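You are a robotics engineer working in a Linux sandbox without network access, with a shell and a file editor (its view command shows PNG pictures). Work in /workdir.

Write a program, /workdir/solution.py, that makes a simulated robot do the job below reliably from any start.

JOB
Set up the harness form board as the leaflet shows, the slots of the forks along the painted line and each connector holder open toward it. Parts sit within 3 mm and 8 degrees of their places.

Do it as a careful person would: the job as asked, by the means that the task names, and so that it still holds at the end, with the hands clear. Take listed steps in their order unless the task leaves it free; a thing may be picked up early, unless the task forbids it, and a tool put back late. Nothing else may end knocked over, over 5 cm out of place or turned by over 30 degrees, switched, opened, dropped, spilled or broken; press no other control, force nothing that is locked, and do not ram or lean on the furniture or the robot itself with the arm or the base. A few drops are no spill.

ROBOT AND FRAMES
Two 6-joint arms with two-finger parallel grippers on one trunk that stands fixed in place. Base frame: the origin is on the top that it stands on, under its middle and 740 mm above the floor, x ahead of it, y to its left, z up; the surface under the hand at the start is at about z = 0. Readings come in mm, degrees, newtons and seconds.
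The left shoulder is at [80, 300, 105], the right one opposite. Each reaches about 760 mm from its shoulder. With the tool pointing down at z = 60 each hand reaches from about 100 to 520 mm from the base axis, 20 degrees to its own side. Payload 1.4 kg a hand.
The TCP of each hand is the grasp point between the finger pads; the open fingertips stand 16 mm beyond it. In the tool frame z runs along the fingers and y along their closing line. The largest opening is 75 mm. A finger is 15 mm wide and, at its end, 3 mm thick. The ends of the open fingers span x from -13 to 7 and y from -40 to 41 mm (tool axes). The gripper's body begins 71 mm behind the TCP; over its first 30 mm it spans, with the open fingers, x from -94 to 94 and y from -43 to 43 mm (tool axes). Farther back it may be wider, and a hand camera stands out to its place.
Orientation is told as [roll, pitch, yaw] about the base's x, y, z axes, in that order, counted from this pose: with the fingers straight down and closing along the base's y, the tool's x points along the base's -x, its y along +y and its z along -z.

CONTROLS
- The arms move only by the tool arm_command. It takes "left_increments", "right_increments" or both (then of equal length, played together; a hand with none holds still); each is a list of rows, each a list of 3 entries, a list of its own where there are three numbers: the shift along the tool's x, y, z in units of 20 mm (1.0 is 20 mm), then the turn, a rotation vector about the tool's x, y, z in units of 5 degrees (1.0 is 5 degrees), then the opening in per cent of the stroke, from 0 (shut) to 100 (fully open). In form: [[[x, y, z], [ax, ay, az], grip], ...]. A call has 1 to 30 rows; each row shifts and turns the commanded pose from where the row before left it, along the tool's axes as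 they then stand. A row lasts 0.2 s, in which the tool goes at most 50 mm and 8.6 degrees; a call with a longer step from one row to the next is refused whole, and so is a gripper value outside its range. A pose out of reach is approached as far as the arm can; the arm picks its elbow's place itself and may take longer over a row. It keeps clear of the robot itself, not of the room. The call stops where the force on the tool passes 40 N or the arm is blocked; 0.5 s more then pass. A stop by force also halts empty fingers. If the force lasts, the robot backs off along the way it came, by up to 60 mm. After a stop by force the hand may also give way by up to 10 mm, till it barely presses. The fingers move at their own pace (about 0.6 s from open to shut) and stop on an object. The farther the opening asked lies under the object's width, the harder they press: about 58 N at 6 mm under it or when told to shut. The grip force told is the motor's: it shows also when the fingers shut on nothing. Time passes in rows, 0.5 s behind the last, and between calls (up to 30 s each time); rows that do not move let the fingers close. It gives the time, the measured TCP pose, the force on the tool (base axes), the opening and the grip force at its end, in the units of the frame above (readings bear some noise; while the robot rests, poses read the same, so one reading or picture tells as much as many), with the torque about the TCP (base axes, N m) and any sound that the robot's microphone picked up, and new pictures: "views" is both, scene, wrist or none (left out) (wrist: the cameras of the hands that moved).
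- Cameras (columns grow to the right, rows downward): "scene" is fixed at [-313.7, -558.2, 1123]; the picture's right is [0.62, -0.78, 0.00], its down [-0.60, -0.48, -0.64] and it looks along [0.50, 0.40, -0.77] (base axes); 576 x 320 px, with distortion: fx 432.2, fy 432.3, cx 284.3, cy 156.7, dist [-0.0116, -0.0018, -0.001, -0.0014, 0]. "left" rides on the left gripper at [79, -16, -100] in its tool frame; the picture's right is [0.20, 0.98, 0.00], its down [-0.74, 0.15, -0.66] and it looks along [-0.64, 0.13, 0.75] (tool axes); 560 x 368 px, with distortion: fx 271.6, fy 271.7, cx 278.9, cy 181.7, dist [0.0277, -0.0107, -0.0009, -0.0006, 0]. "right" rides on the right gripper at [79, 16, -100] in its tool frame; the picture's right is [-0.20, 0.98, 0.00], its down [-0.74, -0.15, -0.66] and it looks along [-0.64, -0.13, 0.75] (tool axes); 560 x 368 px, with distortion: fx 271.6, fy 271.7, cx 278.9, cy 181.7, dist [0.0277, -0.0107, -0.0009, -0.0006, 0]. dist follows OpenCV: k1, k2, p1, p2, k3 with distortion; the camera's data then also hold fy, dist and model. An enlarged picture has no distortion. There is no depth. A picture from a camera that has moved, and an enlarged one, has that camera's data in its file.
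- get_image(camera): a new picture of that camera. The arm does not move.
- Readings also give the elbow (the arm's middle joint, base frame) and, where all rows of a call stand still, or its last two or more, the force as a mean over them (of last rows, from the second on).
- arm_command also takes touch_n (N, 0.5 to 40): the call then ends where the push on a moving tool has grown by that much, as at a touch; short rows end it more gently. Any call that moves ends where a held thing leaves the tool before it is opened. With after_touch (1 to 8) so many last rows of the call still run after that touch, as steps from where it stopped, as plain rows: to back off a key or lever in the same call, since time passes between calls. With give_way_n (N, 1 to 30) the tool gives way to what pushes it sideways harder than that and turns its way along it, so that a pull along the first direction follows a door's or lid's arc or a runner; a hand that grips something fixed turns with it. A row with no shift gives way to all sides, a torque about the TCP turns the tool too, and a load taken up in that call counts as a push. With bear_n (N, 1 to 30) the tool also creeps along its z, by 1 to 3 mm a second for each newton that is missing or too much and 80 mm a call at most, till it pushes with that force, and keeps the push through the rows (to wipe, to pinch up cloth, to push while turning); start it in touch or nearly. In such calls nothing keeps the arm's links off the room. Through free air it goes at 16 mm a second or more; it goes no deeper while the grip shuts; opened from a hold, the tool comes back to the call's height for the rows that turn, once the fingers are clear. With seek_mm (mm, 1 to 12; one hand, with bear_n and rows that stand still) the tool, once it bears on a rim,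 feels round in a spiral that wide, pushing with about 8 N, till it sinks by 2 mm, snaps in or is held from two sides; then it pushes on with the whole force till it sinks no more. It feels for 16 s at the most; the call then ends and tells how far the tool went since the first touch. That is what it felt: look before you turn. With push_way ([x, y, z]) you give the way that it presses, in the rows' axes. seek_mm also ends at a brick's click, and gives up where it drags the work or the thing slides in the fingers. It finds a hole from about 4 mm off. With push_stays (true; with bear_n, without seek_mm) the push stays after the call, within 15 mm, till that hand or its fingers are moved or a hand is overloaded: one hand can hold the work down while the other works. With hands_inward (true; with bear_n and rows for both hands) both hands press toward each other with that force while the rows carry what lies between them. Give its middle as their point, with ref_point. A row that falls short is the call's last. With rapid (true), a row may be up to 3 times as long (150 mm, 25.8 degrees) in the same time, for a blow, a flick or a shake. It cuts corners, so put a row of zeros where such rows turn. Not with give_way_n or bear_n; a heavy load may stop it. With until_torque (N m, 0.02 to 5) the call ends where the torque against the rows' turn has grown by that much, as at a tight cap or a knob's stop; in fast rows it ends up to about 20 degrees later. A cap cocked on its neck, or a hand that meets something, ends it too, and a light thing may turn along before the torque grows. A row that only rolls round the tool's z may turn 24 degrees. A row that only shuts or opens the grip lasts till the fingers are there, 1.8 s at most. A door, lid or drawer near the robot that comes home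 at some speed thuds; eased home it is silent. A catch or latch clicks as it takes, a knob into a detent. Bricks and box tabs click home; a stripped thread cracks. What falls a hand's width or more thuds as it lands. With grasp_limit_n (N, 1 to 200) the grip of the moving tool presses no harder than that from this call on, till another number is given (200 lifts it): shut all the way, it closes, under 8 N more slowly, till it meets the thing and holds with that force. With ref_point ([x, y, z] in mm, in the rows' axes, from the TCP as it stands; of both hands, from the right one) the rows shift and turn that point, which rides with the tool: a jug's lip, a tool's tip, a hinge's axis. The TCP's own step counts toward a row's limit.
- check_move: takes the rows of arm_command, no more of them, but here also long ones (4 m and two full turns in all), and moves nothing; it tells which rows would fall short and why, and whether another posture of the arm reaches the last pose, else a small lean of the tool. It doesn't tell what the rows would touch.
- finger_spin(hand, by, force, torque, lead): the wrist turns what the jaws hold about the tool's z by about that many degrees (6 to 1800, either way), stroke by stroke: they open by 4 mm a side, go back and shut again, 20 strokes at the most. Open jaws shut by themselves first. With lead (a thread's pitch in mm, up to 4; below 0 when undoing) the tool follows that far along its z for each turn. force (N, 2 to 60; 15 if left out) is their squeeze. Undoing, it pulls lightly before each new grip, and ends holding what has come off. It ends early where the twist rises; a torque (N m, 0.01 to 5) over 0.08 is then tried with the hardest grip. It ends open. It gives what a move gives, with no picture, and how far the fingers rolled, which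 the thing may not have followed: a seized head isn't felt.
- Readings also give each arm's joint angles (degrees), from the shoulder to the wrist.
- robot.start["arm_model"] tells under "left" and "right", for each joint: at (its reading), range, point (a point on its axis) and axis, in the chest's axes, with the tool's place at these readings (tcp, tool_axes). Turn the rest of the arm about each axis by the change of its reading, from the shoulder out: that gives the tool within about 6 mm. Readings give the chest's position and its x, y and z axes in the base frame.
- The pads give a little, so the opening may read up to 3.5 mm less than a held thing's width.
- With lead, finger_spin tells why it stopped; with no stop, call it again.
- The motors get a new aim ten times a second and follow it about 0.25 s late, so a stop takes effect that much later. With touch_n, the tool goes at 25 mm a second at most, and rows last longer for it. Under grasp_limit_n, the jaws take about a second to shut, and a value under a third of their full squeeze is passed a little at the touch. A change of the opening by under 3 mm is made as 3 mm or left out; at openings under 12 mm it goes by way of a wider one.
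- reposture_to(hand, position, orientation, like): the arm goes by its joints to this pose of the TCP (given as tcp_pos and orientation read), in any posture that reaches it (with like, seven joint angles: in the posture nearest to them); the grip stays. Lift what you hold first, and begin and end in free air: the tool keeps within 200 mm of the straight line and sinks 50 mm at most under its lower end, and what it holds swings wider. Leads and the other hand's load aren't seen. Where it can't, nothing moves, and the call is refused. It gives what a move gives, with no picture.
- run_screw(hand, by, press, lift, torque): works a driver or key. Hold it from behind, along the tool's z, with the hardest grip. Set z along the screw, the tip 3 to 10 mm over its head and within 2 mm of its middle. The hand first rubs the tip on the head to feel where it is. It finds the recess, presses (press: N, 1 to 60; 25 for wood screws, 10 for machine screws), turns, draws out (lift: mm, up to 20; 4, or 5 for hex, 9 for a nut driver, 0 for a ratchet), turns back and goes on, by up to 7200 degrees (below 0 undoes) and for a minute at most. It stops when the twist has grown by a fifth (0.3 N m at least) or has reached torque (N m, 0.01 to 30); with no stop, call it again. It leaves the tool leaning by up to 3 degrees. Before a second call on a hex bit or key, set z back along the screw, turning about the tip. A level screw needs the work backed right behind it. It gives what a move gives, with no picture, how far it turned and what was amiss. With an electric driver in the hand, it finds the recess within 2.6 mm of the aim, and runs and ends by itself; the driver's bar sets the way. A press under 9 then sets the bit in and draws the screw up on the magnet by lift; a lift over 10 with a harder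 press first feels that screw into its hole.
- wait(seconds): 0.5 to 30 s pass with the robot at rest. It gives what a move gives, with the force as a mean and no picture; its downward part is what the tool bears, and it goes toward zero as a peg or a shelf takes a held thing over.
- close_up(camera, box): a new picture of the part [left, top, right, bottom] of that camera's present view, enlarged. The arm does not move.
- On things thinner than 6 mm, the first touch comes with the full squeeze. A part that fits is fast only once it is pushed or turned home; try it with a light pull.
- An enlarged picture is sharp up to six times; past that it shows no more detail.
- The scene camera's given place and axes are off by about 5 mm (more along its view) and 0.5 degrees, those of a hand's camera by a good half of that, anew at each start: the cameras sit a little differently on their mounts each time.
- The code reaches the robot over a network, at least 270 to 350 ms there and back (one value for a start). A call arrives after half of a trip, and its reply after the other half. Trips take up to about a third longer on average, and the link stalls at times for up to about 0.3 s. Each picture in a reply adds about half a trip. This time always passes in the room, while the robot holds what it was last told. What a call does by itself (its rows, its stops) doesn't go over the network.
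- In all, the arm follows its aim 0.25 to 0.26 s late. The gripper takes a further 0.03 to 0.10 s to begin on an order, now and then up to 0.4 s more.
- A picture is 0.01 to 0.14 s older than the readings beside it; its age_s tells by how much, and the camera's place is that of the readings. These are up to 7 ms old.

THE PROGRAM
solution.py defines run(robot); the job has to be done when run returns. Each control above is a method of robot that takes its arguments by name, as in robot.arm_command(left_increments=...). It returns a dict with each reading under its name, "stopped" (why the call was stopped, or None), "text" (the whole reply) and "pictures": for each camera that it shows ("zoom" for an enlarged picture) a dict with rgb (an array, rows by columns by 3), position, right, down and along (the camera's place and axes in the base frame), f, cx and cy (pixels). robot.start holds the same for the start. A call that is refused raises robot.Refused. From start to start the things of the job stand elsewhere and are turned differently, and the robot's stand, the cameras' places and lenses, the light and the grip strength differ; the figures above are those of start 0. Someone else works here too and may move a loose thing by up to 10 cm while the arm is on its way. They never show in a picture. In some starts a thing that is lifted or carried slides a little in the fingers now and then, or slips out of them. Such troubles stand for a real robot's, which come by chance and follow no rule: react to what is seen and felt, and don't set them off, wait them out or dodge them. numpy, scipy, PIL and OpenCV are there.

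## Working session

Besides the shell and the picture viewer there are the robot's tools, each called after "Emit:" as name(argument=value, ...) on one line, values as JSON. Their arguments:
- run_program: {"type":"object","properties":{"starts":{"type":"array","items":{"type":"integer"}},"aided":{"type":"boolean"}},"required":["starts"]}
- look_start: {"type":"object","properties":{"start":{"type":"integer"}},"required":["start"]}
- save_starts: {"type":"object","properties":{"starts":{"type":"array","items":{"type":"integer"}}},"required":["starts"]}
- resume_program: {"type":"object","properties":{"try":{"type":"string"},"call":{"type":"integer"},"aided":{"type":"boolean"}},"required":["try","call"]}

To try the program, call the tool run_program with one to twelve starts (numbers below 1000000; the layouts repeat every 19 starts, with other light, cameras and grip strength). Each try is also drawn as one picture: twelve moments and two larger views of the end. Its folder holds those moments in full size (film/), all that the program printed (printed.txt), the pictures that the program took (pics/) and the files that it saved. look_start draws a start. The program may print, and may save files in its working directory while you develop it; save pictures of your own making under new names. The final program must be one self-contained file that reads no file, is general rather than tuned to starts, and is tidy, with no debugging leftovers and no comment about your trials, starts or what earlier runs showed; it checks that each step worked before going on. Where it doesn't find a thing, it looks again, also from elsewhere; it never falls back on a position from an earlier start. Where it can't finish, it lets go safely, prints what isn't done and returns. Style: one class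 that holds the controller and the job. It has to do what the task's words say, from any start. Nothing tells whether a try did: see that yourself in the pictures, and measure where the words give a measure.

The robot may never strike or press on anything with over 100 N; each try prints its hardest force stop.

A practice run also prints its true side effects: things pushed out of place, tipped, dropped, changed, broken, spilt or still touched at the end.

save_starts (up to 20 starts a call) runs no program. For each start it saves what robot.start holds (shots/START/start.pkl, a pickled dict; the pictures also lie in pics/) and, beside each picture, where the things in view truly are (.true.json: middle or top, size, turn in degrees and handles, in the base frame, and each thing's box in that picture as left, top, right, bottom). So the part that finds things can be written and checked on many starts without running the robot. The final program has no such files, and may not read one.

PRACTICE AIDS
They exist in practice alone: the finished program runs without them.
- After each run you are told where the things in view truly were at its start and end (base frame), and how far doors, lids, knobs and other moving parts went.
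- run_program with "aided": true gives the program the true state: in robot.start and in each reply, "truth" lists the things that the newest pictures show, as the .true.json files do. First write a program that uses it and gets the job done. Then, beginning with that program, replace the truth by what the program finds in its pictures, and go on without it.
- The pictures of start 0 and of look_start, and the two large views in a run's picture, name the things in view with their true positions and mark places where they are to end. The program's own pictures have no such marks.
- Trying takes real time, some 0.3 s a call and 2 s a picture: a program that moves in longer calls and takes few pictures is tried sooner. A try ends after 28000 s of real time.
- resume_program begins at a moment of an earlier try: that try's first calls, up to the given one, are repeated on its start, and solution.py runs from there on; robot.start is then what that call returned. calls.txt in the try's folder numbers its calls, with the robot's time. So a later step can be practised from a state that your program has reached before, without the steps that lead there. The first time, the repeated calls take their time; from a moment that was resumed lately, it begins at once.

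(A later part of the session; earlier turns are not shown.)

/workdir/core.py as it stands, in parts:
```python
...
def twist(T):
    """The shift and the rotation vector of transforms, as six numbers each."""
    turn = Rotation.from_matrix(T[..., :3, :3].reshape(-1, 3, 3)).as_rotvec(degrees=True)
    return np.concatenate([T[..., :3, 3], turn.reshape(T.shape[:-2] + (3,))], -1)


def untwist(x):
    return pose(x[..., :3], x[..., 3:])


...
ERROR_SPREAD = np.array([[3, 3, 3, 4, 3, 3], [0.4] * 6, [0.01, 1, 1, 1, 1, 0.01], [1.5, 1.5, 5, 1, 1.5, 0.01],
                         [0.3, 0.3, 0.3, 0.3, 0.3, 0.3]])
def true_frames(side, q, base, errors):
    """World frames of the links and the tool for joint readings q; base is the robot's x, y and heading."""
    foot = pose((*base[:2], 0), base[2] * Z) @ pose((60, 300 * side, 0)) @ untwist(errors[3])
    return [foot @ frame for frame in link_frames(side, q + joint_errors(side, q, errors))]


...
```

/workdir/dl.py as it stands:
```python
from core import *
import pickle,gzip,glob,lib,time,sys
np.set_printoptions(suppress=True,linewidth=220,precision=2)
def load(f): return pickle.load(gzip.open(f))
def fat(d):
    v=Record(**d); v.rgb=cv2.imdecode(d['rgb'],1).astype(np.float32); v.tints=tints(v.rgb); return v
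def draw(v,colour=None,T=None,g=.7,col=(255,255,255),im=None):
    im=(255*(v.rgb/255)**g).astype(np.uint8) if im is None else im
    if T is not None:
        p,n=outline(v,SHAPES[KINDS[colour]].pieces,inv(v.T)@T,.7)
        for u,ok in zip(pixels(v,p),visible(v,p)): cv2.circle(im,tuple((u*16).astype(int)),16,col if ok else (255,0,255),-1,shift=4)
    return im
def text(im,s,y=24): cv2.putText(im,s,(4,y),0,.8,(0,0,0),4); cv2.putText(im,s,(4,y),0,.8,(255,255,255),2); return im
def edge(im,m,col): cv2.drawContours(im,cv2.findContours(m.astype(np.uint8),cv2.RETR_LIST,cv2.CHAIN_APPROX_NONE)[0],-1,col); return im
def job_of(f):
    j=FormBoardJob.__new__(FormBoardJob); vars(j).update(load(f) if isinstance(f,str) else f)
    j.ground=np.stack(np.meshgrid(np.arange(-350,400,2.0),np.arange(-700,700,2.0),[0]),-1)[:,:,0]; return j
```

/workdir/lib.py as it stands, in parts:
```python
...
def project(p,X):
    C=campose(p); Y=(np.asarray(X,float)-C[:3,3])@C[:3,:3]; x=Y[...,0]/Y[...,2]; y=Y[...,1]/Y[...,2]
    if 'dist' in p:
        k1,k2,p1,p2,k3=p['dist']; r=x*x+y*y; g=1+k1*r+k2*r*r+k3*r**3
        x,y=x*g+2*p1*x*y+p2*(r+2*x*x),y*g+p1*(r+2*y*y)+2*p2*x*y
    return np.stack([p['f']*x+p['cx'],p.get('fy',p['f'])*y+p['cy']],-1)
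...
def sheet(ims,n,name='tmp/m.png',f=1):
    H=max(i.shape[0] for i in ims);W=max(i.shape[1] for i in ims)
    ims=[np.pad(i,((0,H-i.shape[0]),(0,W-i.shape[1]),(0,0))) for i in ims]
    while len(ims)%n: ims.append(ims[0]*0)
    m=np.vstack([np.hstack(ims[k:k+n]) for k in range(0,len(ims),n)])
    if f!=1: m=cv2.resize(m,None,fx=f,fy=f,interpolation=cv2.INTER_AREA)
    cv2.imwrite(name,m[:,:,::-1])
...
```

```bash
cd /workdir && grep -E 'SIGHT|LEARNT' runs/010_start3/printed.txt | cut -c1-200 | head -16; for s in 3 12 14 17; do echo == $s; grep -E 'PART|CHECK.*short|REPLY|NOWAY|LOSE' runs/010_start$s/printed.txt | cut -d' ' -f3- | cut -c1-330; grep FURN runs/010_start$s/printed.txt | tail -1; grep -c INSPECT runs/010_start$s/printed.txt; done
```

```text
[12 23s] SIGHT left 1 q [ -5. -18. 100.  86.  90.  -0.] before [10.9 -0.5  0.6  0.9  1.8  2.4] after [0.1 0.  0.1 0.5 0.  0.6]
[15 27s] SIGHT left 2 q [-87.  -5. 105.  84.  57. -97.] before [-4.6  3.8 -2.7 -0.9  0.5  0.3] after [ 0.  -0.  -0.  -0.1  0.1 -0. ]
[18 33s] SIGHT left 3 q [ 41. -12.  99.  84. 128.  87.] before [-0.1 -1.5  0.4 -0.1 -0.5 -0.2] after [ 0.1 -0.   0.  -0.  -0.1  0. ]
[21 39s] SIGHT left 4 q [-46. -18. 111.  76.  79. 110.] before [ 0.   0.2  0.  -0.   0.2  0.2] after [-0.  0.  0. -0.  0.  0.]
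[27 48s] SIGHT left 5 q [-98.  -5. 111.  73.  48. 100.] before [-0.2 -0.3 -0.6  0.1 -0.2 -0.1] after [ 0.1  0.1 -0.2 -0.  -0.1 -0. ]
[30 56s] SIGHT left 6 q [-44. -29. 111.  79.  76. -37.] before [-0.3  0.3  0.3  0.2  0.1  0.7] after [-0.1  0.1  0.1  0.1 -0.   0.2]
[36 67s] SIGHT right 1 q [ 54.  44.  34.  84.  60. -84.] before [-11.6   3.6  -1.7   2.   -2.7   0.4] after [-0.1  0.3  0.2  1.4 -0.5  0.2]
[39 73s] SIGHT right 2 q [57. 25. 68. 61. 64. 64.] before [ 3.   3.1 -0.8 -3.1  0.7  0.8] after [ 1.2  0.1  0.5 -0.5  0.8  0. ]
[42 77s] SIGHT right 3 q [59. 10. 98. 13. 54. 40.] before [-0.5 -1.5  1.1  1.7 -0.4  0.4] after [ 0.7  0.3  0.2 -0.3  0.6 -0.1]
[45 81s] SIGHT right 4 q [ 56.  34.  45.  67.  79. -10.] before [-1.8 -1.1  2.3  0.4 -0.5 -0.1] after [ 0.6  0.5  0.6 -0.3  0.4  0. ]
[48 87s] SIGHT right 5 q [  69.  -14.  124.   26.   88. -101.] before [ 1.2 -0.4  3.1  0.4 -1.4 -0.6] after [ 1.3 -0.1 -0.2  0.1  0.1 -0.1]
[53 93s] SIGHT right 6 q [ 61.  12.  89.  21.  71. -85.] before [ 0.1  2.4  0.2 -0.8  0.3  0.1] after [ 0.  -0.1  0.1 -0.3  0.  -0.1]
[53 93s] LEARNT [-300.73 -455.97    3.22] [array([ 2.2,  0.3,  0.9, -2.2,  0.9,  1.6]), array([-0.1,  2.5,  0.8,  1.4,  2.5,  0.3])]
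[81 143s] SIGHT left 7 q [ 68. -27. 132.  44. 110.  54.] before [-0.6 -2.3 -1.1 -0.1  0.1 -0.4] after [-1.  -2.4 -0.5 -0.2  0.1 -0.3]
[86 151s] SIGHT left 8 q [-36. -38. 133.  63. 101.  37.] before [ 0.1  0.2 -0.7  0.1  0.1 -0. ] after [-0.   0.1 -0.3  0.   0.1 -0.1]
[104 187s] SIGHT left 9 q [ 35. -30. 128.  80.  91.  13.] before [ 1.6 -0.6 -0.7  0.1  0.3  0. ] after [ 0.5 -0.3 -0.8  0.1  0.1  0.1]
== 3
LOSE red False [-245.  166.   22.]
CHECK left hand would fall short: row 30 (row 30: the arm would meet the robot's body; short by 8.0 mm and 4.0 degrees; no clear posture reaches the last pose from here; it does with the tool turned by [10.0, -9.0, -7.0] degrees about the base axes)
CHECK left hand would fall short: row 30 (row 30: the arm would meet the robot's body; short by 23.0 mm and 10.0 degrees; no clear posture reaches the last pose from here; it does with the tool turned by [7.0, -12.0, -6.0] degrees about the base axes)
PART True black at [-161.  -198.3   22.1] tilt 0.3 yaw -174.4 | err [ 4.7 -3.   0.1] dtilt 0.3 dyaw -1.6
PART True yellow at [-105.8 -219.7   30.9] tilt 2.1 yaw 149.0 | err [ 5.9 -6.4 -0.1] dtilt 2.1 dyaw -10.2
PART True yellow at [-124.6  -11.7   31. ] tilt 1.6 yaw -158.1 | err [10.5 -3.4 -0. ] dtilt 1.6 dyaw 11.7
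PART True blue at [ 64.2 212.2  28.8] tilt 0.2 yaw 2.2 | err [21.6 -7.7 -2.2] dtilt 0.2 dyaw -1.0
PART True blue at [-158.8  217.5   29.8] tilt 0.5 yaw 122.8 | err [18.9 -0.2 -1.2] dtilt 0.5 dyaw -3.3
PART True yellow at [147.2 392.5  30. ] tilt 1.5 yaw -15.7 | err [ 23.8 -13.2  -1. ] dtilt 1.5 dyaw -3.9
PART True blue at [ 232.6 -382.2    8.3] tilt 90.4 yaw -10.0 up [ 1.   -0.   -0.01] | err [ -2.8 -15.9   0.3] dtilt 0.4
PART False green at [-373.2 -238.1   21.1] tilt 0.0 yaw 0.0 | err [-514.1 -129.9   -0.9] dtilt 0.0 dyaw 79.8
PART False blue at [ -95.1 -365.8   22.1] tilt 0.0 yaw 0.0 | err [-5.   1.5 -8.9] dtilt 0.0 dyaw -85.2
PART True red at [-326.   128.    16.5] tilt 90.1 yaw 159.2 up [-0.  1. -0.] | err [12.7  3.3  1.5] dtilt 0.1
PART True blue at [ -83.5 -373.4   28.7] tilt 4.8 yaw -97.7 | err [ 6.6 -6.  -2.3] dtilt 4.8 dyaw -2.9
PART True green at [ 148.5 -123.2   21.1] tilt 1.6 yaw -82.0 | err [  7.6 -15.   -0.9] dtilt 1.6 dyaw -2.2
[114 204s] FURN [  82. -330.  -22.] [  85. -318.  -19.] [ 20. 294.   1.] [ -0. 305.   2.] leaflet [296. -10.  -2.] [282.   6.  -1.]
12
== 12
LOSE yellow False [ -33. -265.   25.]
LOSE blue True [ 123. -179.   13.]
PART True green at [ 141.1 -124.7   18.7] tilt 53.0 yaw 115.6 up [-0.01 -0.8   0.6 ] | err [12.  11.7  2.7] dtilt -0.0
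PART True blue at [-171.1   27.4   30.8] tilt 0.9 yaw -133.1 | err [ 6.7 -2.1 -0.2] dtilt 0.9 dyaw 12.9
PART False black at [-140.6 -360.5   22.7] tilt 0.0 yaw 0.0 | err [ 17.6 -34.    0.7] dtilt 0.0 dyaw 145.9
PART True yellow at [132.6 370.6  29.7] tilt 1.6 yaw -78.8 | err [ 0.2 12.4 -1.3] dtilt 1.6 dyaw 5.1
PART True blue at [  32.5 -399.6   35.3] tilt 0.7 yaw 77.5 | err [23.8  4.5  4.3] dtilt 0.7 dyaw 2.4
PART True red at [-120.9  204.1   21.8] tilt 0.4 yaw 83.2 | err [ 3.   3.5 -0.2] dtilt 0.4 dyaw 1.1
PART True yellow at [ -19.3 -203.8   31.8] tilt 1.7 yaw -172.4 | err [14.7  8.9  0.8] dtilt 1.7 dyaw 8.5
PART True blue at [-145.3  291.7   29.7] tilt 0.2 yaw -128.5 | err [ 0.   1.  -1.3] dtilt 0.2 dyaw 3.4
PART True blue at [ 125.2 -178.5   14.1] tilt 90.0 yaw 135.4 up [0.01 1.   0.  ] | err [15.9 13.4  1.1] dtilt -0.0
PART True black at [-139.8 -321.8   23.7] tilt 0.2 yaw -144.5 | err [18.4  4.7  1.7] dtilt 0.2 dyaw 1.4
PART False yellow at [222.  414.7  15. ] tilt 0.0 yaw 0.0 | err [ 44.2  89.6 -16. ] dtilt 0.0 dyaw 30.9
PART True yellow at [177.2 338.1  30.3] tilt 1.0 yaw 61.0 | err [-0.6 12.9 -0.7] dtilt 1.0 dyaw 2.0
[95 155s] FURN [  80. -294.    5.] [  55. -306.    4.] [ 22. 292.   0.] [ 20. 286.  -2.] leaflet [306.  64.  -2.] [293.  49.  -4.]
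10
== 14
LOSE blue False [  69. -414.   21.]
PART True green at [  16.6 -214.9   18.2] tilt 48.3 yaw -38.5 up [-0.11  0.74  0.66] | err [ 4.  -7.3  1.2] dtilt 0.3
PART True yellow at [-134.6  -10.2   28.4] tilt 1.2 yaw 147.4 | err [ 5.  -4.7 -2.6] dtilt 1.2 dyaw 16.5
PART True blue at [-172.2 -120.4   30.9] tilt 0.3 yaw 56.3 | err [ 0.6  2.8 -0.1] dtilt 0.3 dyaw -1.6
PART True blue at [-188.    27.3   30.7] tilt 0.3 yaw -125.6 | err [ 5.2  3.  -0.3] dtilt 0.3 dyaw -2.5
PART True red at [ 88.  218.8  17.6] tilt 50.3 yaw -51.5 up [0.77 0.01 0.64] | err [15.3 -6.   1.6] dtilt 0.3
PART True yellow at [-155.2 -265.    31.8] tilt 1.4 yaw -5.2 | err [-3.1 -0.2  0.8] dtilt 1.4 dyaw -1.2
PART False yellow at [-228.7  332.9   20.6] tilt 0.0 yaw 0.0 | err [  4.9  47.7 -10.4] dtilt 0.0 dyaw -1.9
PART True blue at [-81.5 228.1  10.2] tilt 90.4 yaw -177.7 up [-0.02  1.   -0.01] | err [16.8  0.7 -2.8] dtilt 0.4
PART False blue at [  59.2 -395.8   21.8] tilt 0.0 yaw 0.0 | err [-15.5 -10.1  -9.2] dtilt 0.0 dyaw 81.1
PART True black at [ 156.3 -251.1   22. ] tilt 0.5 yaw -160.3 | err [  0.2 -13.    0. ] dtilt 0.5 dyaw -2.2
PART True blue at [  70.5 -395.9   30.7] tilt 0.3 yaw -83.1 | err [ -4.2 -10.2  -0.3] dtilt 0.3 dyaw -2.0
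PART True yellow at [-212.9  286.5   30.1] tilt 1.8 yaw 178.6 | err [20.7  1.3 -0.9] dtilt 1.8 dyaw -3.3
[82 137s] FURN [  22. -296.    0.] [  24. -288.    2.] [ 26. 298.   0.] [  4. 302.   2.] leaflet [274.  10.  -6.] [259.  28.  -3.]
9
== 17
REPLY None ['head pan, tilt: [-15.0, 54.5]']
REPLY None ['head pan, tilt: [-15.0, 54.5]']
REPLY None ['head pan, tilt: [-15.0, 54.5]']
REPLY None ['head pan, tilt: [-15.0, 54.5]']
REPLY None ['head pan, tilt: [-15.0, 54.5]']
REPLY None ['head pan, tilt: [-15.0, 54.5]']
REPLY None ['head pan, tilt: [-15.0, 54.5]']
REPLY None ['head pan, tilt: [-15.0, 54.5]']
REPLY stopped in row 13 (left hand): the arm was blocked (forearm on something outside); the commanded pose is now the measured one ['the left forearm leant on something, up to 120 N', 'head pan, tilt: [-15.0, 54.5]', 'hardest press of base, trunk or arm so far: 118 N', 'stops so far: 1', 'stopped in row 13 (left hand): the arm 
REPLY None ['the left forearm leant on something, up to 31 N', 'head pan, tilt: [-15.0, 54.5]', 'hardest press of base, trunk or arm so far: 118 N', 'stops so far: 1']
REPLY None ['head pan, tilt: [-15.0, 54.5]', 'hardest press of base, trunk or arm so far: 118 N', 'stops so far: 1']
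REPLY None ['head pan, tilt: [-15.0, 54.5]', 'hardest press of base, trunk or arm so far: 118 N', 'stops so far: 1']
REPLY stopped in row 15 (left hand): the arm was blocked (forearm on something outside); the commanded pose is now the measured one ['the left forearm leant on something, up to 67 N', 'head pan, tilt: [-15.0, 54.5]', 'hardest press of base, trunk or arm so far: 118 N', 'stops so far: 2', 'stopped in row 15 (left hand): the arm w
REPLY None ['head pan, tilt: [-15.0, 54.5]', 'hardest press of base, trunk or arm so far: 118 N', 'stops so far: 2']
REPLY None ['head pan, tilt: [-15.0, 54.5]', 'hardest press of base, trunk or arm so far: 118 N', 'stops so far: 2']
REPLY None ['head pan, tilt: [-15.0, 54.5]', 'hardest press of base, trunk or arm so far: 118 N', 'stops so far: 2']
REPLY None ['head pan, tilt: [-15.0, 54.5]', 'hardest press of base, trunk or arm so far: 118 N', 'stops so far: 2']
REPLY None ['head pan, tilt: [-15.0, 54.5]', 'hardest press of base, trunk or arm so far: 118 N', 'stops so far: 2']
REPLY None ['head pan, tilt: [-15.0, 54.5]', 'hardest press of base, trunk or arm so far: 118 N', 'stops so far: 2']
REPLY None ['head pan, tilt: [-15.0, 54.5]', 'hardest press of base, trunk or arm so far: 118 N', 'stops so far: 2']
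REPLY None ['head pan, tilt: [-15.0, 54.5]', 'hardest press of base, trunk or arm so far: 118 N', 'stops so far: 2']
REPLY None ['head pan, tilt: [-15.0, 54.5]', 'hardest press of base, trunk or arm so far: 118 N', 'stops so far: 2']
REPLY None ['head pan, tilt: [-15.0, 54.5]', 'hardest press of base, trunk or arm so far: 118 N', 'stops so far: 2']
REPLY None ['head pan, tilt: [-15.0, 54.5]', 'hardest press of base, trunk or arm so far: 118 N', 'stops so far: 2']
REPLY None ['head pan, tilt: [-15.0, 54.5]', 'hardest press of base, trunk or arm so far: 118 N', 'stops so far: 2']
REPLY None ['head pan, tilt: [-15.0, 54.5]', 'hardest press of base, trunk or arm so far: 118 N', 'stops so far: 2']
REPLY None ['head pan, tilt: [-15.0, 54.5]', 'hardest press of base, trunk or arm so far: 118 N', 'stops so far: 2']
LOSE blue False [138. 124.  24.]
REPLY None ['head pan, tilt: [-15.0, 54.5]', 'hardest press of base, trunk or arm so far: 118 N', 'stops so far: 2']
REPLY None ['head pan, tilt: [-15.0, 54.5]', 'hardest press of base, trunk or arm so far: 118 N', 'stops so far: 2']
REPLY None ['head pan, tilt: [-15.0, 54.5]', 'hardest press of base, trunk or arm so far: 118 N', 'stops so far: 2']
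REPLY None ['head pan, tilt: [-15.0, 54.5]', 'hardest press of base, trunk or arm so far: 118 N', 'stops so far: 2']
REPLY None ['head pan, tilt: [-15.0, 54.5]', 'hardest press of base, trunk or arm so far: 118 N', 'stops so far: 2']
REPLY None ['head pan, tilt: [-15.0, 54.5]', 'hardest press of base, trunk or arm so far: 118 N', 'stops so far: 2']
REPLY None ['head pan, tilt: [-15.0, 54.5]', 'hardest press of base, trunk or arm so far: 118 N', 'stops so far: 2']
REPLY None ['head pan, tilt: [-15.0, 54.5]', 'hardest press of base, trunk or arm so far: 118 N', 'stops so far: 2']
REPLY None ['head pan, tilt: [-15.0, 54.5]', 'hardest press of base, trunk or arm so far: 118 N', 'stops so far: 2']
REPLY None ['head pan, tilt: [-15.0, 54.5]', 'hardest press of base, trunk or arm so far: 118 N', 'stops so far: 2']
REPLY None ['head pan, tilt: [-15.0, 54.5]', 'hardest press of base, trunk or arm so far: 118 N', 'stops so far: 2']
LOSE blue True [  24. -433.   30.]
REPLY None ['head pan, tilt: [-15.0, 54.5]', 'hardest press of base, trunk or arm so far: 118 N', 'stops so far: 2']
PART True black at [ -87.8 -227.2   15.7] tilt 89.7 yaw 40.8 up [-0.01  1.    0.01] | err [-1.  -5.7  0.7] dtilt -0.3
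PART True yellow at [ 17.4 224.6  19.9] tilt 56.1 yaw -168.2 up [0.2  0.8  0.56] | err [ 1.5 -7.5  0.9] dtilt -3.9
PART True blue at [  59.3 -223.7   30.6] tilt 0.1 yaw -27.1 | err [-0.2 -6.3 -0.4] dtilt 0.1 dyaw 0.1
PART True blue at [108.5 382.   31.8] tilt 0.7 yaw -82.1 | err [ 3.8 -9.4  0.8] dtilt 0.7 dyaw 0.1
PART True red at [-169.1  265.8   22.1] tilt 0.7 yaw -27.9 | err [ 4.2 -2.   0.1] dtilt 0.7 dyaw -0.7
PART False yellow at [ 69.5 429.1  19.1] tilt 0.0 yaw 0.0 | err [ 23.6  33.4 -11.9] dtilt 0.0 dyaw 18.2
PART True yellow at [ 49.  389.   32.4] tilt 2.2 yaw -106.4 | err [ 3.1 -6.8  1.4] dtilt 2.2 dyaw 1.8
PART True blue at [126.4 112.1  30.6] tilt 0.2 yaw 49.1 | err [ 1.2 -5.4 -0.4] dtilt 0.2 dyaw 1.3
PART True green at [149.6 -63.3  17. ] tilt 90.0 yaw 83.5 up [-1.  0. -0.] | err [-1.  -8.1  1. ] dtilt 0.0
PART True yellow at [ 123.4 -181.4   31.4] tilt 1.1 yaw 47.2 | err [-2.1 -7.1  0.4] dtilt 1.1 dyaw 6.4
PART True blue at [  20.8 -431.    30. ] tilt 0.4 yaw -76.2 | err [-3.1 -7.3 -1. ] dtilt 0.4 dyaw 1.0
PART False blue at [  64.  -460.6   22.4] tilt 0.0 yaw 0.0 | err [ 40.1 -36.9  -8.6] dtilt 0.0 dyaw 77.2
[121 202s] FURN [  22. -298.    0.] [  22. -289.    1.] [ 20. 296.   0.] [ 17. 301.   1.] leaflet [296. -30.  -8.] [295.  -6.  -8.]
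15
```

```bash
cd /workdir && grep -n -B4 'REPLY stopped' runs/010_start17/printed.txt | cut -c1-200; sed -n 28,50p runs/010_start17/calls.txt | cut -c1-150; ls runs/010_start17/film; python -c "
import pickle,glob
for f in sorted(glob.glob('shots/*/start.pkl')):
    d=pickle.load(open(f,'rb')); print(f.split('/')[1],[(k,d[k]) for k in d if 'head' in k],list(d['pictures']),d['pictures']['scene']['position'])
"
```

```text
8-[12 24s] REPLY None ['head pan, tilt: [-15.0, 54.5]']
9-[12 24s] SIGHT right 1 q [ 40. -18. 100.  86.  90.   0.] before [ 7.9  4.  -0.6 -0.7  0.6  2.3] after [ 0. -0.  0. -0. -0.  0.]
10-[12 24s] SIGHT left 1 q [ 40. -18. 100.  86.  90.  -0.] before [ 9.3  7.4 -0.5 -3.5  2.1  2.2] after [-0.3  0.2 -2.3 -0.7  0.3  0.1]
11-[13 24s] CHECK every row is in reach
12:[14 28s] REPLY stopped in row 13 (left hand): the arm was blocked (forearm on something outside); the commanded pose is now the measured one ['the left forearm leant on something, up to 120 N', 'he
--
17-[19 37s] CHECK every row is in reach
18-[20 41s] REPLY None ['head pan, tilt: [-15.0, 54.5]', 'hardest press of base, trunk or arm so far: 118 N', 'stops so far: 1']
19-[21 41s] SIGHT left 3 q [ 33.  19.  63.  86.  64. -79.] before [ 0.6 -1.7  0.7 -0.8 -0.5  0.6] after [ 0.2 -0.2  0.2  0.1  0.1  0. ]
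20-[22 41s] CHECK every row is in reach
21:[23 47s] REPLY stopped in row 15 (left hand): the arm was blocked (forearm on something outside); the commanded pose is now the measured one ['the left forearm leant on something, up to 67 N', 'hea
28 53.4 s check_move
29 56.3 s arm_command
30 56.6 s get_image
31 57.6 s close_up
32 59.4 s check_move
33 63.3 s arm_command
34 63.7 s get_image
35 64.9 s check_move
36 68.8 s arm_command
37 69.2 s check_move
38 72.3 s arm_command
39 72.6 s get_image
40 73.7 s check_move
41 78.0 s arm_command
42 78.3 s get_image
43 79.5 s check_move
44 81.8 s arm_command
45 82.2 s get_image
46 83.2 s close_up
47 84.1 s check_move
48 86.2 s arm_command
49 86.5 s get_image
50 87.4 s close_up
00_0s.png
01_17s.png
02_36s.png
03_53s.png
04_72s.png
05_83s.png
06_100s.png
07_112s.png
08_136s.png
09_160s.png
10_181s.png
11_203s.png
0 [] ['scene', 'right', 'left'] [-313.7 -558.2 1123. ]
1 [] ['scene', 'right', 'left'] [-511.1 -658.5  887.7]
10 [] ['scene', 'right', 'left'] [ -507.1 -1298.3   768. ]
11 [] ['scene', 'right', 'left'] [  66.7  196.6 1140.6]
12 [] ['scene', 'right', 'left'] [-221.1   95.1 1343.1]
13 [] ['scene', 'right', 'left'] [ 106.9 -177.9 1109. ]
14 [] ['scene', 'right', 'left'] [-508.8 -478.2 1034.4]
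15 [] ['scene', 'right', 'left'] [ -64.1  -49.1 1135.8]
16 [] ['scene', 'right', 'left'] [-106.9   16.1 1076.3]
17 [('head pan, tilt', [-15.0, 54.5])] ['scene', 'right', 'left'] [-87.9 -19.4 632.3]
18 [] ['scene', 'right', 'left'] [-591.5 -927.2 1299.6]
19 [] ['scene', 'right', 'left'] [ -676.  -1045.3   989.8]
2 [] ['scene', 'right', 'left'] [ -587.4 -1142.4  1174.1]
20 [] ['scene', 'right', 'left'] [-616.1 -602.2  831.5]
23 [] ['scene', 'right', 'left'] [ -17.9 -910.3  419.9]
29 [] ['scene', 'right', 'left'] [-134.  -284.3 1016.8]
3 [] ['scene', 'right', 'left'] [-296.2 -419.2 1281.2]
38 [] ['scene', 'right', 'left'] [-154.1  244.2 1362. ]
4 [] ['scene', 'right', 'left'] [ -554.5 -1430.1   667.1]
48 [] ['scene', 'right', 'left'] [-398.   752.5  870.6]
5 [] ['scene', 'right', 'left'] [-591.  -891.7  414. ]
6 [] ['scene', 'right', 'left'] [-188.   254.2 1425.3]
7 [] ['scene', 'right', 'left'] [ -439.3 -1843.   1438.4]
8 [] ['scene', 'right', 'left'] [-161.4 -713.9 1098.8]
9 [] ['scene', 'right', 'left'] [-208.1  482.9  896.2]
```

View /workdir/runs/010_start17/film.png

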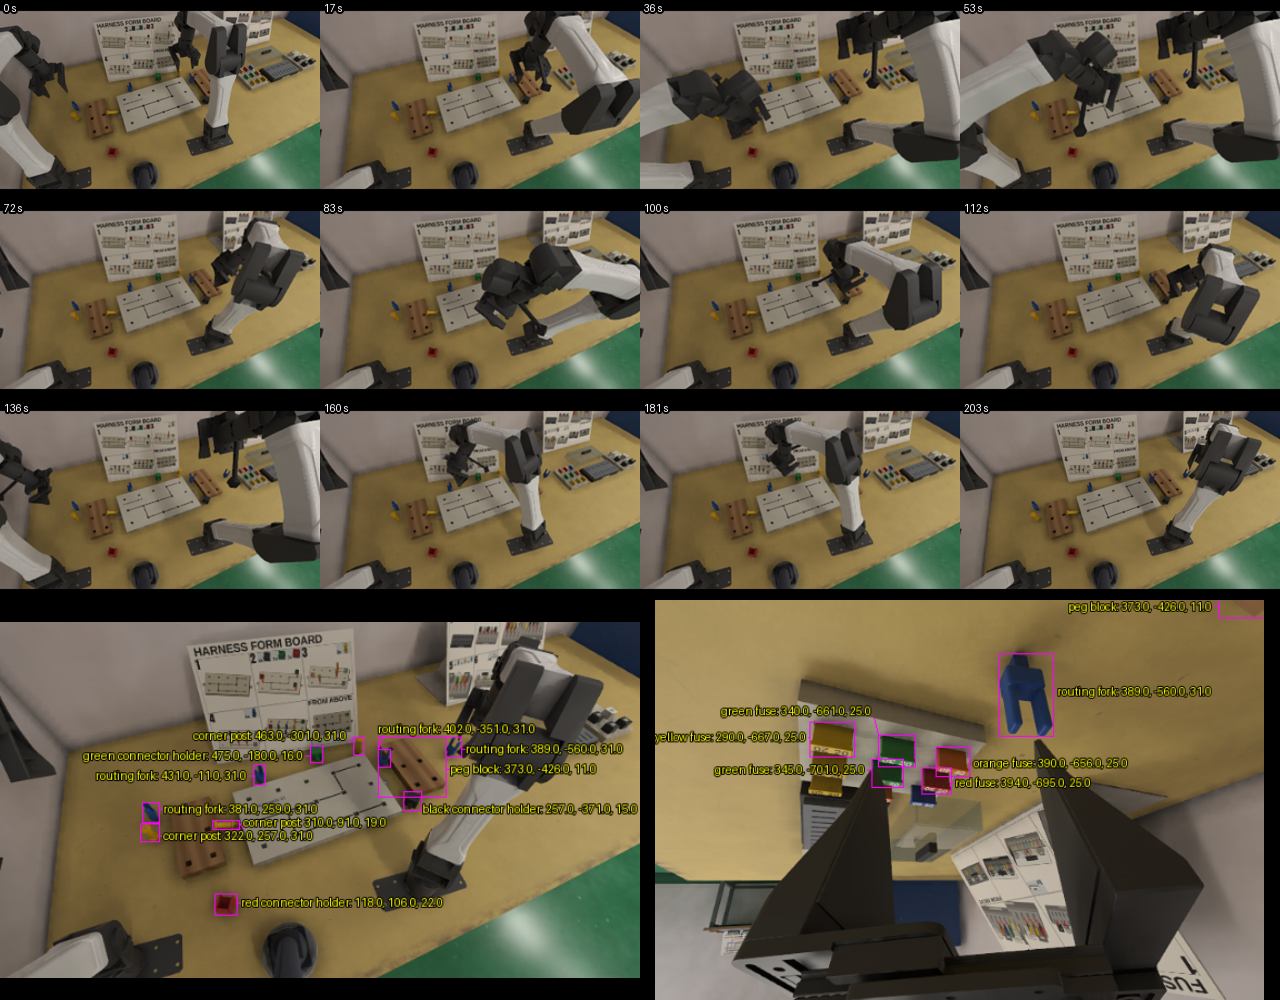

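```bash
cd /workdir && cat > solution.py <<'E'
def run(robot):
    print(robot.start['left_joint angles'],robot.start['left_elbow'],robot.start['left_tcp_pos'],robot.start['chest position'],robot.start['chest axes'])
E
cat > t3.py <<'E'
from dl import *
for s in (3,12,14,17):
    j=job_of(glob.glob(f'runs/010_start{s}/state*')[0]); print(s,j.base,[len(a.sightings) for a in j.arms])
    def misses(x):
        found=[x[3:]]
        for arm,errors in zip(j.arms,x[3:].reshape(2,5,6)*ERROR_SPREAD):
            q,inverse,weight=[np.array([vars(s)[k] for s in arm.sightings]) for k in("q","inverse","weight")]
            found.append((weight@twist(inverse@true_frames(arm.side,q,x[:3],errors)[6]@untwist(errors[4]))[...,None]).ravel())
        return np.concatenate(found)
    x0=np.r_[j.base,np.ravel([a.errors/ERROR_SPREAD for a in j.arms])]
    r=least_squares(misses,x0,method='lm'); print(' cost',(misses(x0)**2).sum(),2*r.cost,len(r.fun)-60,r.x[:3],np.sqrt(np.diag(inv(r.jac.T@r.jac)))[:3])
    print((r.x[3:].reshape(2,5,6)*ERROR_SPREAD).transpose(1,0,2).reshape(5,12))
E
python t3.py
```

```text
3 [-300.54 -456.14    3.17] [10, 6]
 cost 246.92419828196475 223.7431915679116 96 [-298.81 -455.94    3.48] [1.33 1.34 0.25]
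[[ 2.46  0.53  0.14 -1.75  0.87  1.34  0.14  2.89  0.53  1.56  2.55  0.59]
 [-0.2  -0.06 -0.22 -0.01 -0.35  0.13 -0.91 -0.25 -0.38  0.17  0.28  0.15]
 [-0.    0.14  0.27  0.15 -0.34 -0.    0.   -0.52 -0.14  0.39  2.86  0.  ]
 [-0.05 -0.59  2.51 -0.21 -1.16 -0.    0.05  0.59  0.66  1.26 -1.96  0.  ]
 [ 0.04  0.01 -0.02 -0.02  0.02 -0.02 -0.24  0.08 -0.18  0.29 -0.13 -0.06]]
12 [-327.08  114.58   -4.91] [8, 8]
 cost 106.28486962603878 95.58228792168939 96 [-326.72  114.44   -5.01] [1.21 1.25 0.23]
[[-1.7   0.38  1.11 -0.29  0.28  2.25  1.19 -0.26 -0.07 -4.11 -0.99  4.43]
 [-0.08  0.29  0.13 -0.14 -0.26  0.09 -0.17  0.   -0.49  0.13 -0.21 -0.07]
 [-0.    0.42 -0.25 -0.14 -0.35  0.   -0.    1.15  0.45  0.45  0.15  0.  ]
 [ 0.07  0.52 -0.28 -0.36 -1.64  0.   -0.07 -0.52  0.36 -0.33 -1.34  0.  ]
 [-0.19  0.01 -0.14 -0.14  0.17 -0.03  0.21  0.07  0.02 -0.05  0.03 -0.01]]
14 [-296.59 -140.48    7.91] [6, 6]
 cost 238.94658863148138 207.4053383285876 72 [-295.71 -141.79    7.86] [1.3  1.33 0.25]
[[ 2.42 -1.03  0.24 -3.75  1.49 -2.75 -2.29 -0.82 -1.17  1.79 -0.87 -1.58]
 [ 0.11  0.15 -0.15  0.21 -0.72  0.13  0.89 -0.12 -0.19  0.02 -0.25 -0.2 ]
 [ 0.    1.03  0.54 -0.42 -1.42  0.   -0.    0.75  1.32  0.28  0.04 -0.  ]
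 [-0.11 -1.82  1.65 -0.39 -1.09 -0.    0.11  1.82 -2.99 -0.22 -0.49 -0.  ]
 [ 0.43 -0.15  0.17  0.15  0.01  0.14  0.11 -0.01  0.05 -0.06  0.09 -0.01]]
17 [-302.1   175.2    -6.23] [9, 11]
 cost 113.1525093694936 108.50468516080454 120 [-302.45  175.12   -6.18] [1.19 1.18 0.23]
[[-0.74  0.07  1.32 -2.89 -4.5   2.76 -0.66  0.32 -0.71 -0.28 -0.15 -3.1 ]
 [ 0.51  0.21 -0.53  0.18 -0.48  0.29 -0.08  0.02 -0.11 -0.23 -0.25  0.04]
 [-0.    0.14 -0.17  1.02 -1.48  0.    0.    0.32  0.93  0.31  0.32  0.  ]
 [ 0.    1.58  3.45  0.03 -1.15  0.   -0.   -1.58  0.21 -0.07 -1.12 -0.  ]
 [-0.21 -0.06 -0.21 -0.04  0.16  0.02 -0.01 -0.06  0.02 -0.06 -0.09  0.02]]
```

Emit:
resume_program(try="010_start17", call=14)

```text
start 17: the program ran to its end; ended at 28 s after 0 calls; force stops 0; side effects: none; picture: runs/011_start17/film.png
truly, at the start (base frame, mm): routing fork middle [381.0, 259.0, 31.0], turned -76.0 degrees; routing fork middle [431.0, -11.0, 31.0], turned 54.0 degrees; routing fork middle [402.0, -351.0, 31.0], turned -21.0 degrees; corner post middle [322.0, 257.0, 31.0], turned 78.0 degrees; corner post middle [310.0, 91.0, 19.0], turned -173.0 degrees; corner post middle [463.0, -301.0, 31.0], turned 47.0 degrees; red connector holder middle [118.0, 106.0, 22.0], turned -21.0 degrees; green connector holder middle [475.0, -180.0, 16.0], turned -6.0 degrees; black connector holder middle [257.0, -371.0, 15.0], turned 48.0 degrees; peg block middle [373.0, -426.0, 11.0], turned -83.0 degrees; peg block middle [304.0, 160.0, 11.0], turned -83.0 degrees; form board leaflet middle [613.0, -115.0, 133.0], turned -92.0 degrees; orange fuse middle [390.0, -656.0, 25.0], turned -83.0 degrees; green fuse middle [340.0, -661.0, 25.0], turned -83.0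 degrees; yellow fuse middle [290.0, -667.0, 25.0], turned -83.0 degrees; red fuse middle [394.0, -695.0, 25.0], turned -83.0 degrees
truly, at the end (base frame, mm): routing fork middle [381.0, 259.0, 31.0], turned -76.0 degrees; routing fork middle [431.0, -11.0, 31.0], turned 54.0 degrees; routing fork middle [402.0, -351.0, 31.0], turned -21.0 degrees; routing fork middle [389.0, -560.0, 31.0], turned -71.0 degrees; corner post middle [310.0, 91.0, 19.0], turned -173.0 degrees; corner post middle [463.0, -301.0, 31.0], turned 47.0 degrees; red connector holder middle [118.0, 106.0, 22.0], turned -21.0 degrees; green connector holder middle [475.0, -180.0, 16.0], turned -6.0 degrees; black connector holder middle [257.0, -371.0, 15.0], turned 48.0 degrees; peg block middle [304.0, 160.0, 11.0], turned -83.0 degrees; peg block middle [373.0, -426.0, 11.0], turned -83.0 degrees
[35.6, -32.4, 0.0, 128.8, 53.2, 63.4, 60.9] [-39.1, 371.2, 328.0] [171.3, 87.1, 172.2] [-0.1, 0.1, 105.1] [[1.0, 0.0, 0.0], [0.0, 1.0, 0.0], [0.0, 0.0, 1.0]]
```

```bash
cd /workdir && sed -n 10,26p runs/010_start17/calls.txt | tr '\n' ';'; sed -n 12,26p runs/010_start17/printed.txt | cut -c1-150 | grep -E 'SIGHT'; cat > solution.py <<'E'
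def run(robot):
    print(robot.start['text'].replace('\n',' | '))
E
```

```text
10 20.3 s arm_command;11 20.7 s get_image;12 23.8 s arm_command;13 24.9 s check_move;14 28.2 s arm_command;15 28.6 s check_move;16 35.5 s arm_command;17 36.6 s arm_command;18 37.0 s get_image;19 38.1 s check_move;20 41.3 s arm_command;21 41.7 s get_image;22 42.7 s check_move;23 47.4 s arm_command;24 47.8 s check_move;25 50.3 s arm_command;26 50.6 s get_image;[18 37s] SIGHT left 2 q [  68.  -14.  107.   71.  104. -104.] before [ 4.4  6.  -3.3  0.8  1.3 -0.7] after [ 0.7  0.7 -0.2  0.4  0.2 -0.1]
[21 41s] SIGHT left 3 q [ 33.  19.  63.  86.  64. -79.] before [ 0.6 -1.7  0.7 -0.8 -0.5  0.6] after [ 0.2 -0.2  0.2  0.1  0.1  0. ]
[26 50s] SIGHT left 4 q [68. 10. 72. 76. 98. 30.] before [-3.3  0.6 -4.2  0.2 -0.1 -0.6] after [-0.1 -0.2 -0.2  0.2 -0.  -0.1]
```

View /workdir/runs/011_start17/film.png

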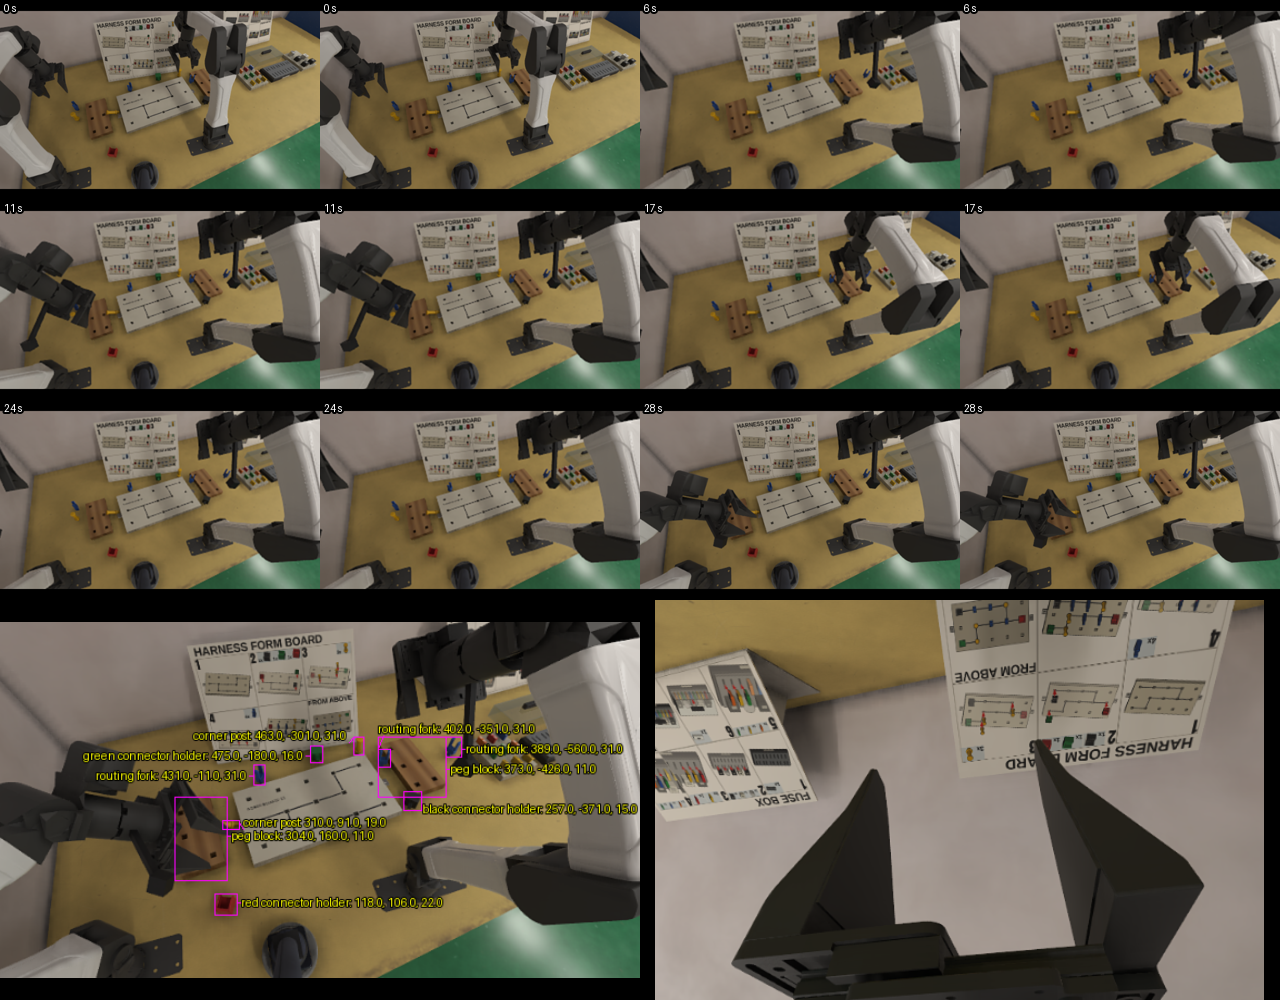

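Emit:
resume_program(try="010_start17", call=23)

```text
start 17: the program ran to its end; ended at 48 s after 0 calls; force stops 0; side effects: none; picture: runs/012_start17/film.png
truly, at the start (base frame, mm): routing fork middle [381.0, 259.0, 31.0], turned -76.0 degrees; routing fork middle [431.0, -11.0, 31.0], turned 54.0 degrees; routing fork middle [402.0, -351.0, 31.0], turned -21.0 degrees; corner post middle [322.0, 257.0, 31.0], turned 78.0 degrees; corner post middle [310.0, 91.0, 19.0], turned -173.0 degrees; corner post middle [463.0, -301.0, 31.0], turned 47.0 degrees; red connector holder middle [118.0, 106.0, 22.0], turned -21.0 degrees; green connector holder middle [475.0, -180.0, 16.0], turned -6.0 degrees; black connector holder middle [257.0, -371.0, 15.0], turned 48.0 degrees; peg block middle [373.0, -426.0, 11.0], turned -83.0 degrees; peg block middle [304.0, 160.0, 11.0], turned -83.0 degrees; form board leaflet middle [613.0, -115.0, 133.0], turned -92.0 degrees; orange fuse middle [390.0, -656.0, 25.0], turned -83.0 degrees; green fuse middle [340.0, -661.0, 25.0], turned -83.0 degrees; yellow fuse middle [290.0, -667.0, 25.0], turned -83.0 degrees; red fuse middle [394.0, -695.0, 25.0], turned -83.0 degrees
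truly, at the end (base frame, mm): routing fork middle [431.0, -11.0, 31.0], turned 54.0 degrees; routing fork middle [402.0, -351.0, 31.0], turned -21.0 degrees; routing fork middle [389.0, -560.0, 31.0], turned -71.0 degrees; corner post middle [310.0, 91.0, 19.0], turned -173.0 degrees; corner post middle [463.0, -301.0, 31.0], turned 47.0 degrees; red connector holder middle [118.0, 106.0, 22.0], turned -21.0 degrees; green connector holder middle [475.0, -180.0, 16.0], turned -6.0 degrees; black connector holder middle [257.0, -371.0, 15.0], turned 48.0 degrees; peg block middle [304.0, 160.0, 11.0], turned -83.0 degrees; peg block middle [373.0, -426.0, 11.0], turned -83.0 degrees
time: 47.4 | left_tcp_pos: [106.4, 127.8, 226.7] | left_orientation: [-12.5, -18.4, -24.3] | left_wrist_force: [3.4, -2.5, 2.3] | left_moment: [0.02, -0.09, 0.01] | left_opening: 74.9 | left_gripper_force: 0.1 | left_joint angles: [68.9, -27.5, 0.1, 101.8, 83.8, 93.6, 42.0] | left_elbow: [22.9, 395.2, 339.0] | right_tcp_pos: [253.2, -297.6, 321.1] | right_orientation: [-0.1, -44.6, 0.2] | right_wrist_force: [0.5, 0.0, -0.7] | right_moment: [0.03, -0.01, -0.02] | right_opening: 74.9 | right_gripper_force: 0.0 | right_joint angles: [1.2, -29.8, 0.0, 85.0, 80.2, 90.7, 0.7] | right_elbow: [-51.1, -302.0, 333.9] | left joints allow a turn about the tool's z of: [170.0, -70.0] | the left forearm leant on something, up to 67 N | chest position: [-0.1, 0.0, 105.1] | chest axes: [[1.0, 0.0, 0.0], [0.0, 1.0, 0.0], [0.0, 0.0, 1.0]] | head pan, tilt: [-15.0, 54.5] | hardest press of base, trunk or arm so far: 118 N | stops so far: 2 | stopped in row 15 (left hand): the arm was blocked (forearm on something outside); the commanded pose is now the measured one
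```

Emit:
save_starts(starts=[36,55,74,93,26,45])

```text
shots/36: start.pkl, pics/000_scene.true.json, pics/000_right.true.json, pics/000_left.true.json
shots/55: start.pkl, pics/000_scene.true.json, pics/000_right.true.json, pics/000_left.true.json
shots/74: start.pkl, pics/000_scene.true.json, pics/000_right.true.json, pics/000_left.true.json
shots/93: start.pkl, pics/000_scene.true.json, pics/000_right.true.json, pics/000_left.true.json
shots/26: start.pkl, pics/000_scene.true.json, pics/000_right.true.json, pics/000_left.true.json
shots/45: start.pkl, pics/000_scene.true.json, pics/000_right.true.json, pics/000_left.true.json
```

```bash
cd /workdir && python -c "
from dl import *
ims=[]
for s in (36,55,74,93,26,45):
    d=pickle.load(open(f'shots/{s}/start.pkl','rb'));p=d['pictures']['scene'];im=(255*(p['rgb']/255)**.7).astype(np.uint8)
    for y in (450,550):
        u=lib.project(p,[[x,y,0] for x in range(-100,700,20)])
        for a in u.astype(int): cv2.circle(im,tuple(a),1,(255,0,0),-1)
    ims.append(text(im,str(s))); print(s,p['position'],'head pan, tilt' in d)
lib.sheet(ims,3,f=.95)
"
```

```text
36 [ -481.4 -1309.1  1097.2] False
55 [  68.8 -103.4 1080.3] False
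74 [-1036.4 -2120.4  1598.8] False
93 [ -47.2   84.4 1391. ] False
26 [ -351.2 -1106.7   851.1] False
45 [-145.4 -872.6  683.8] False
```

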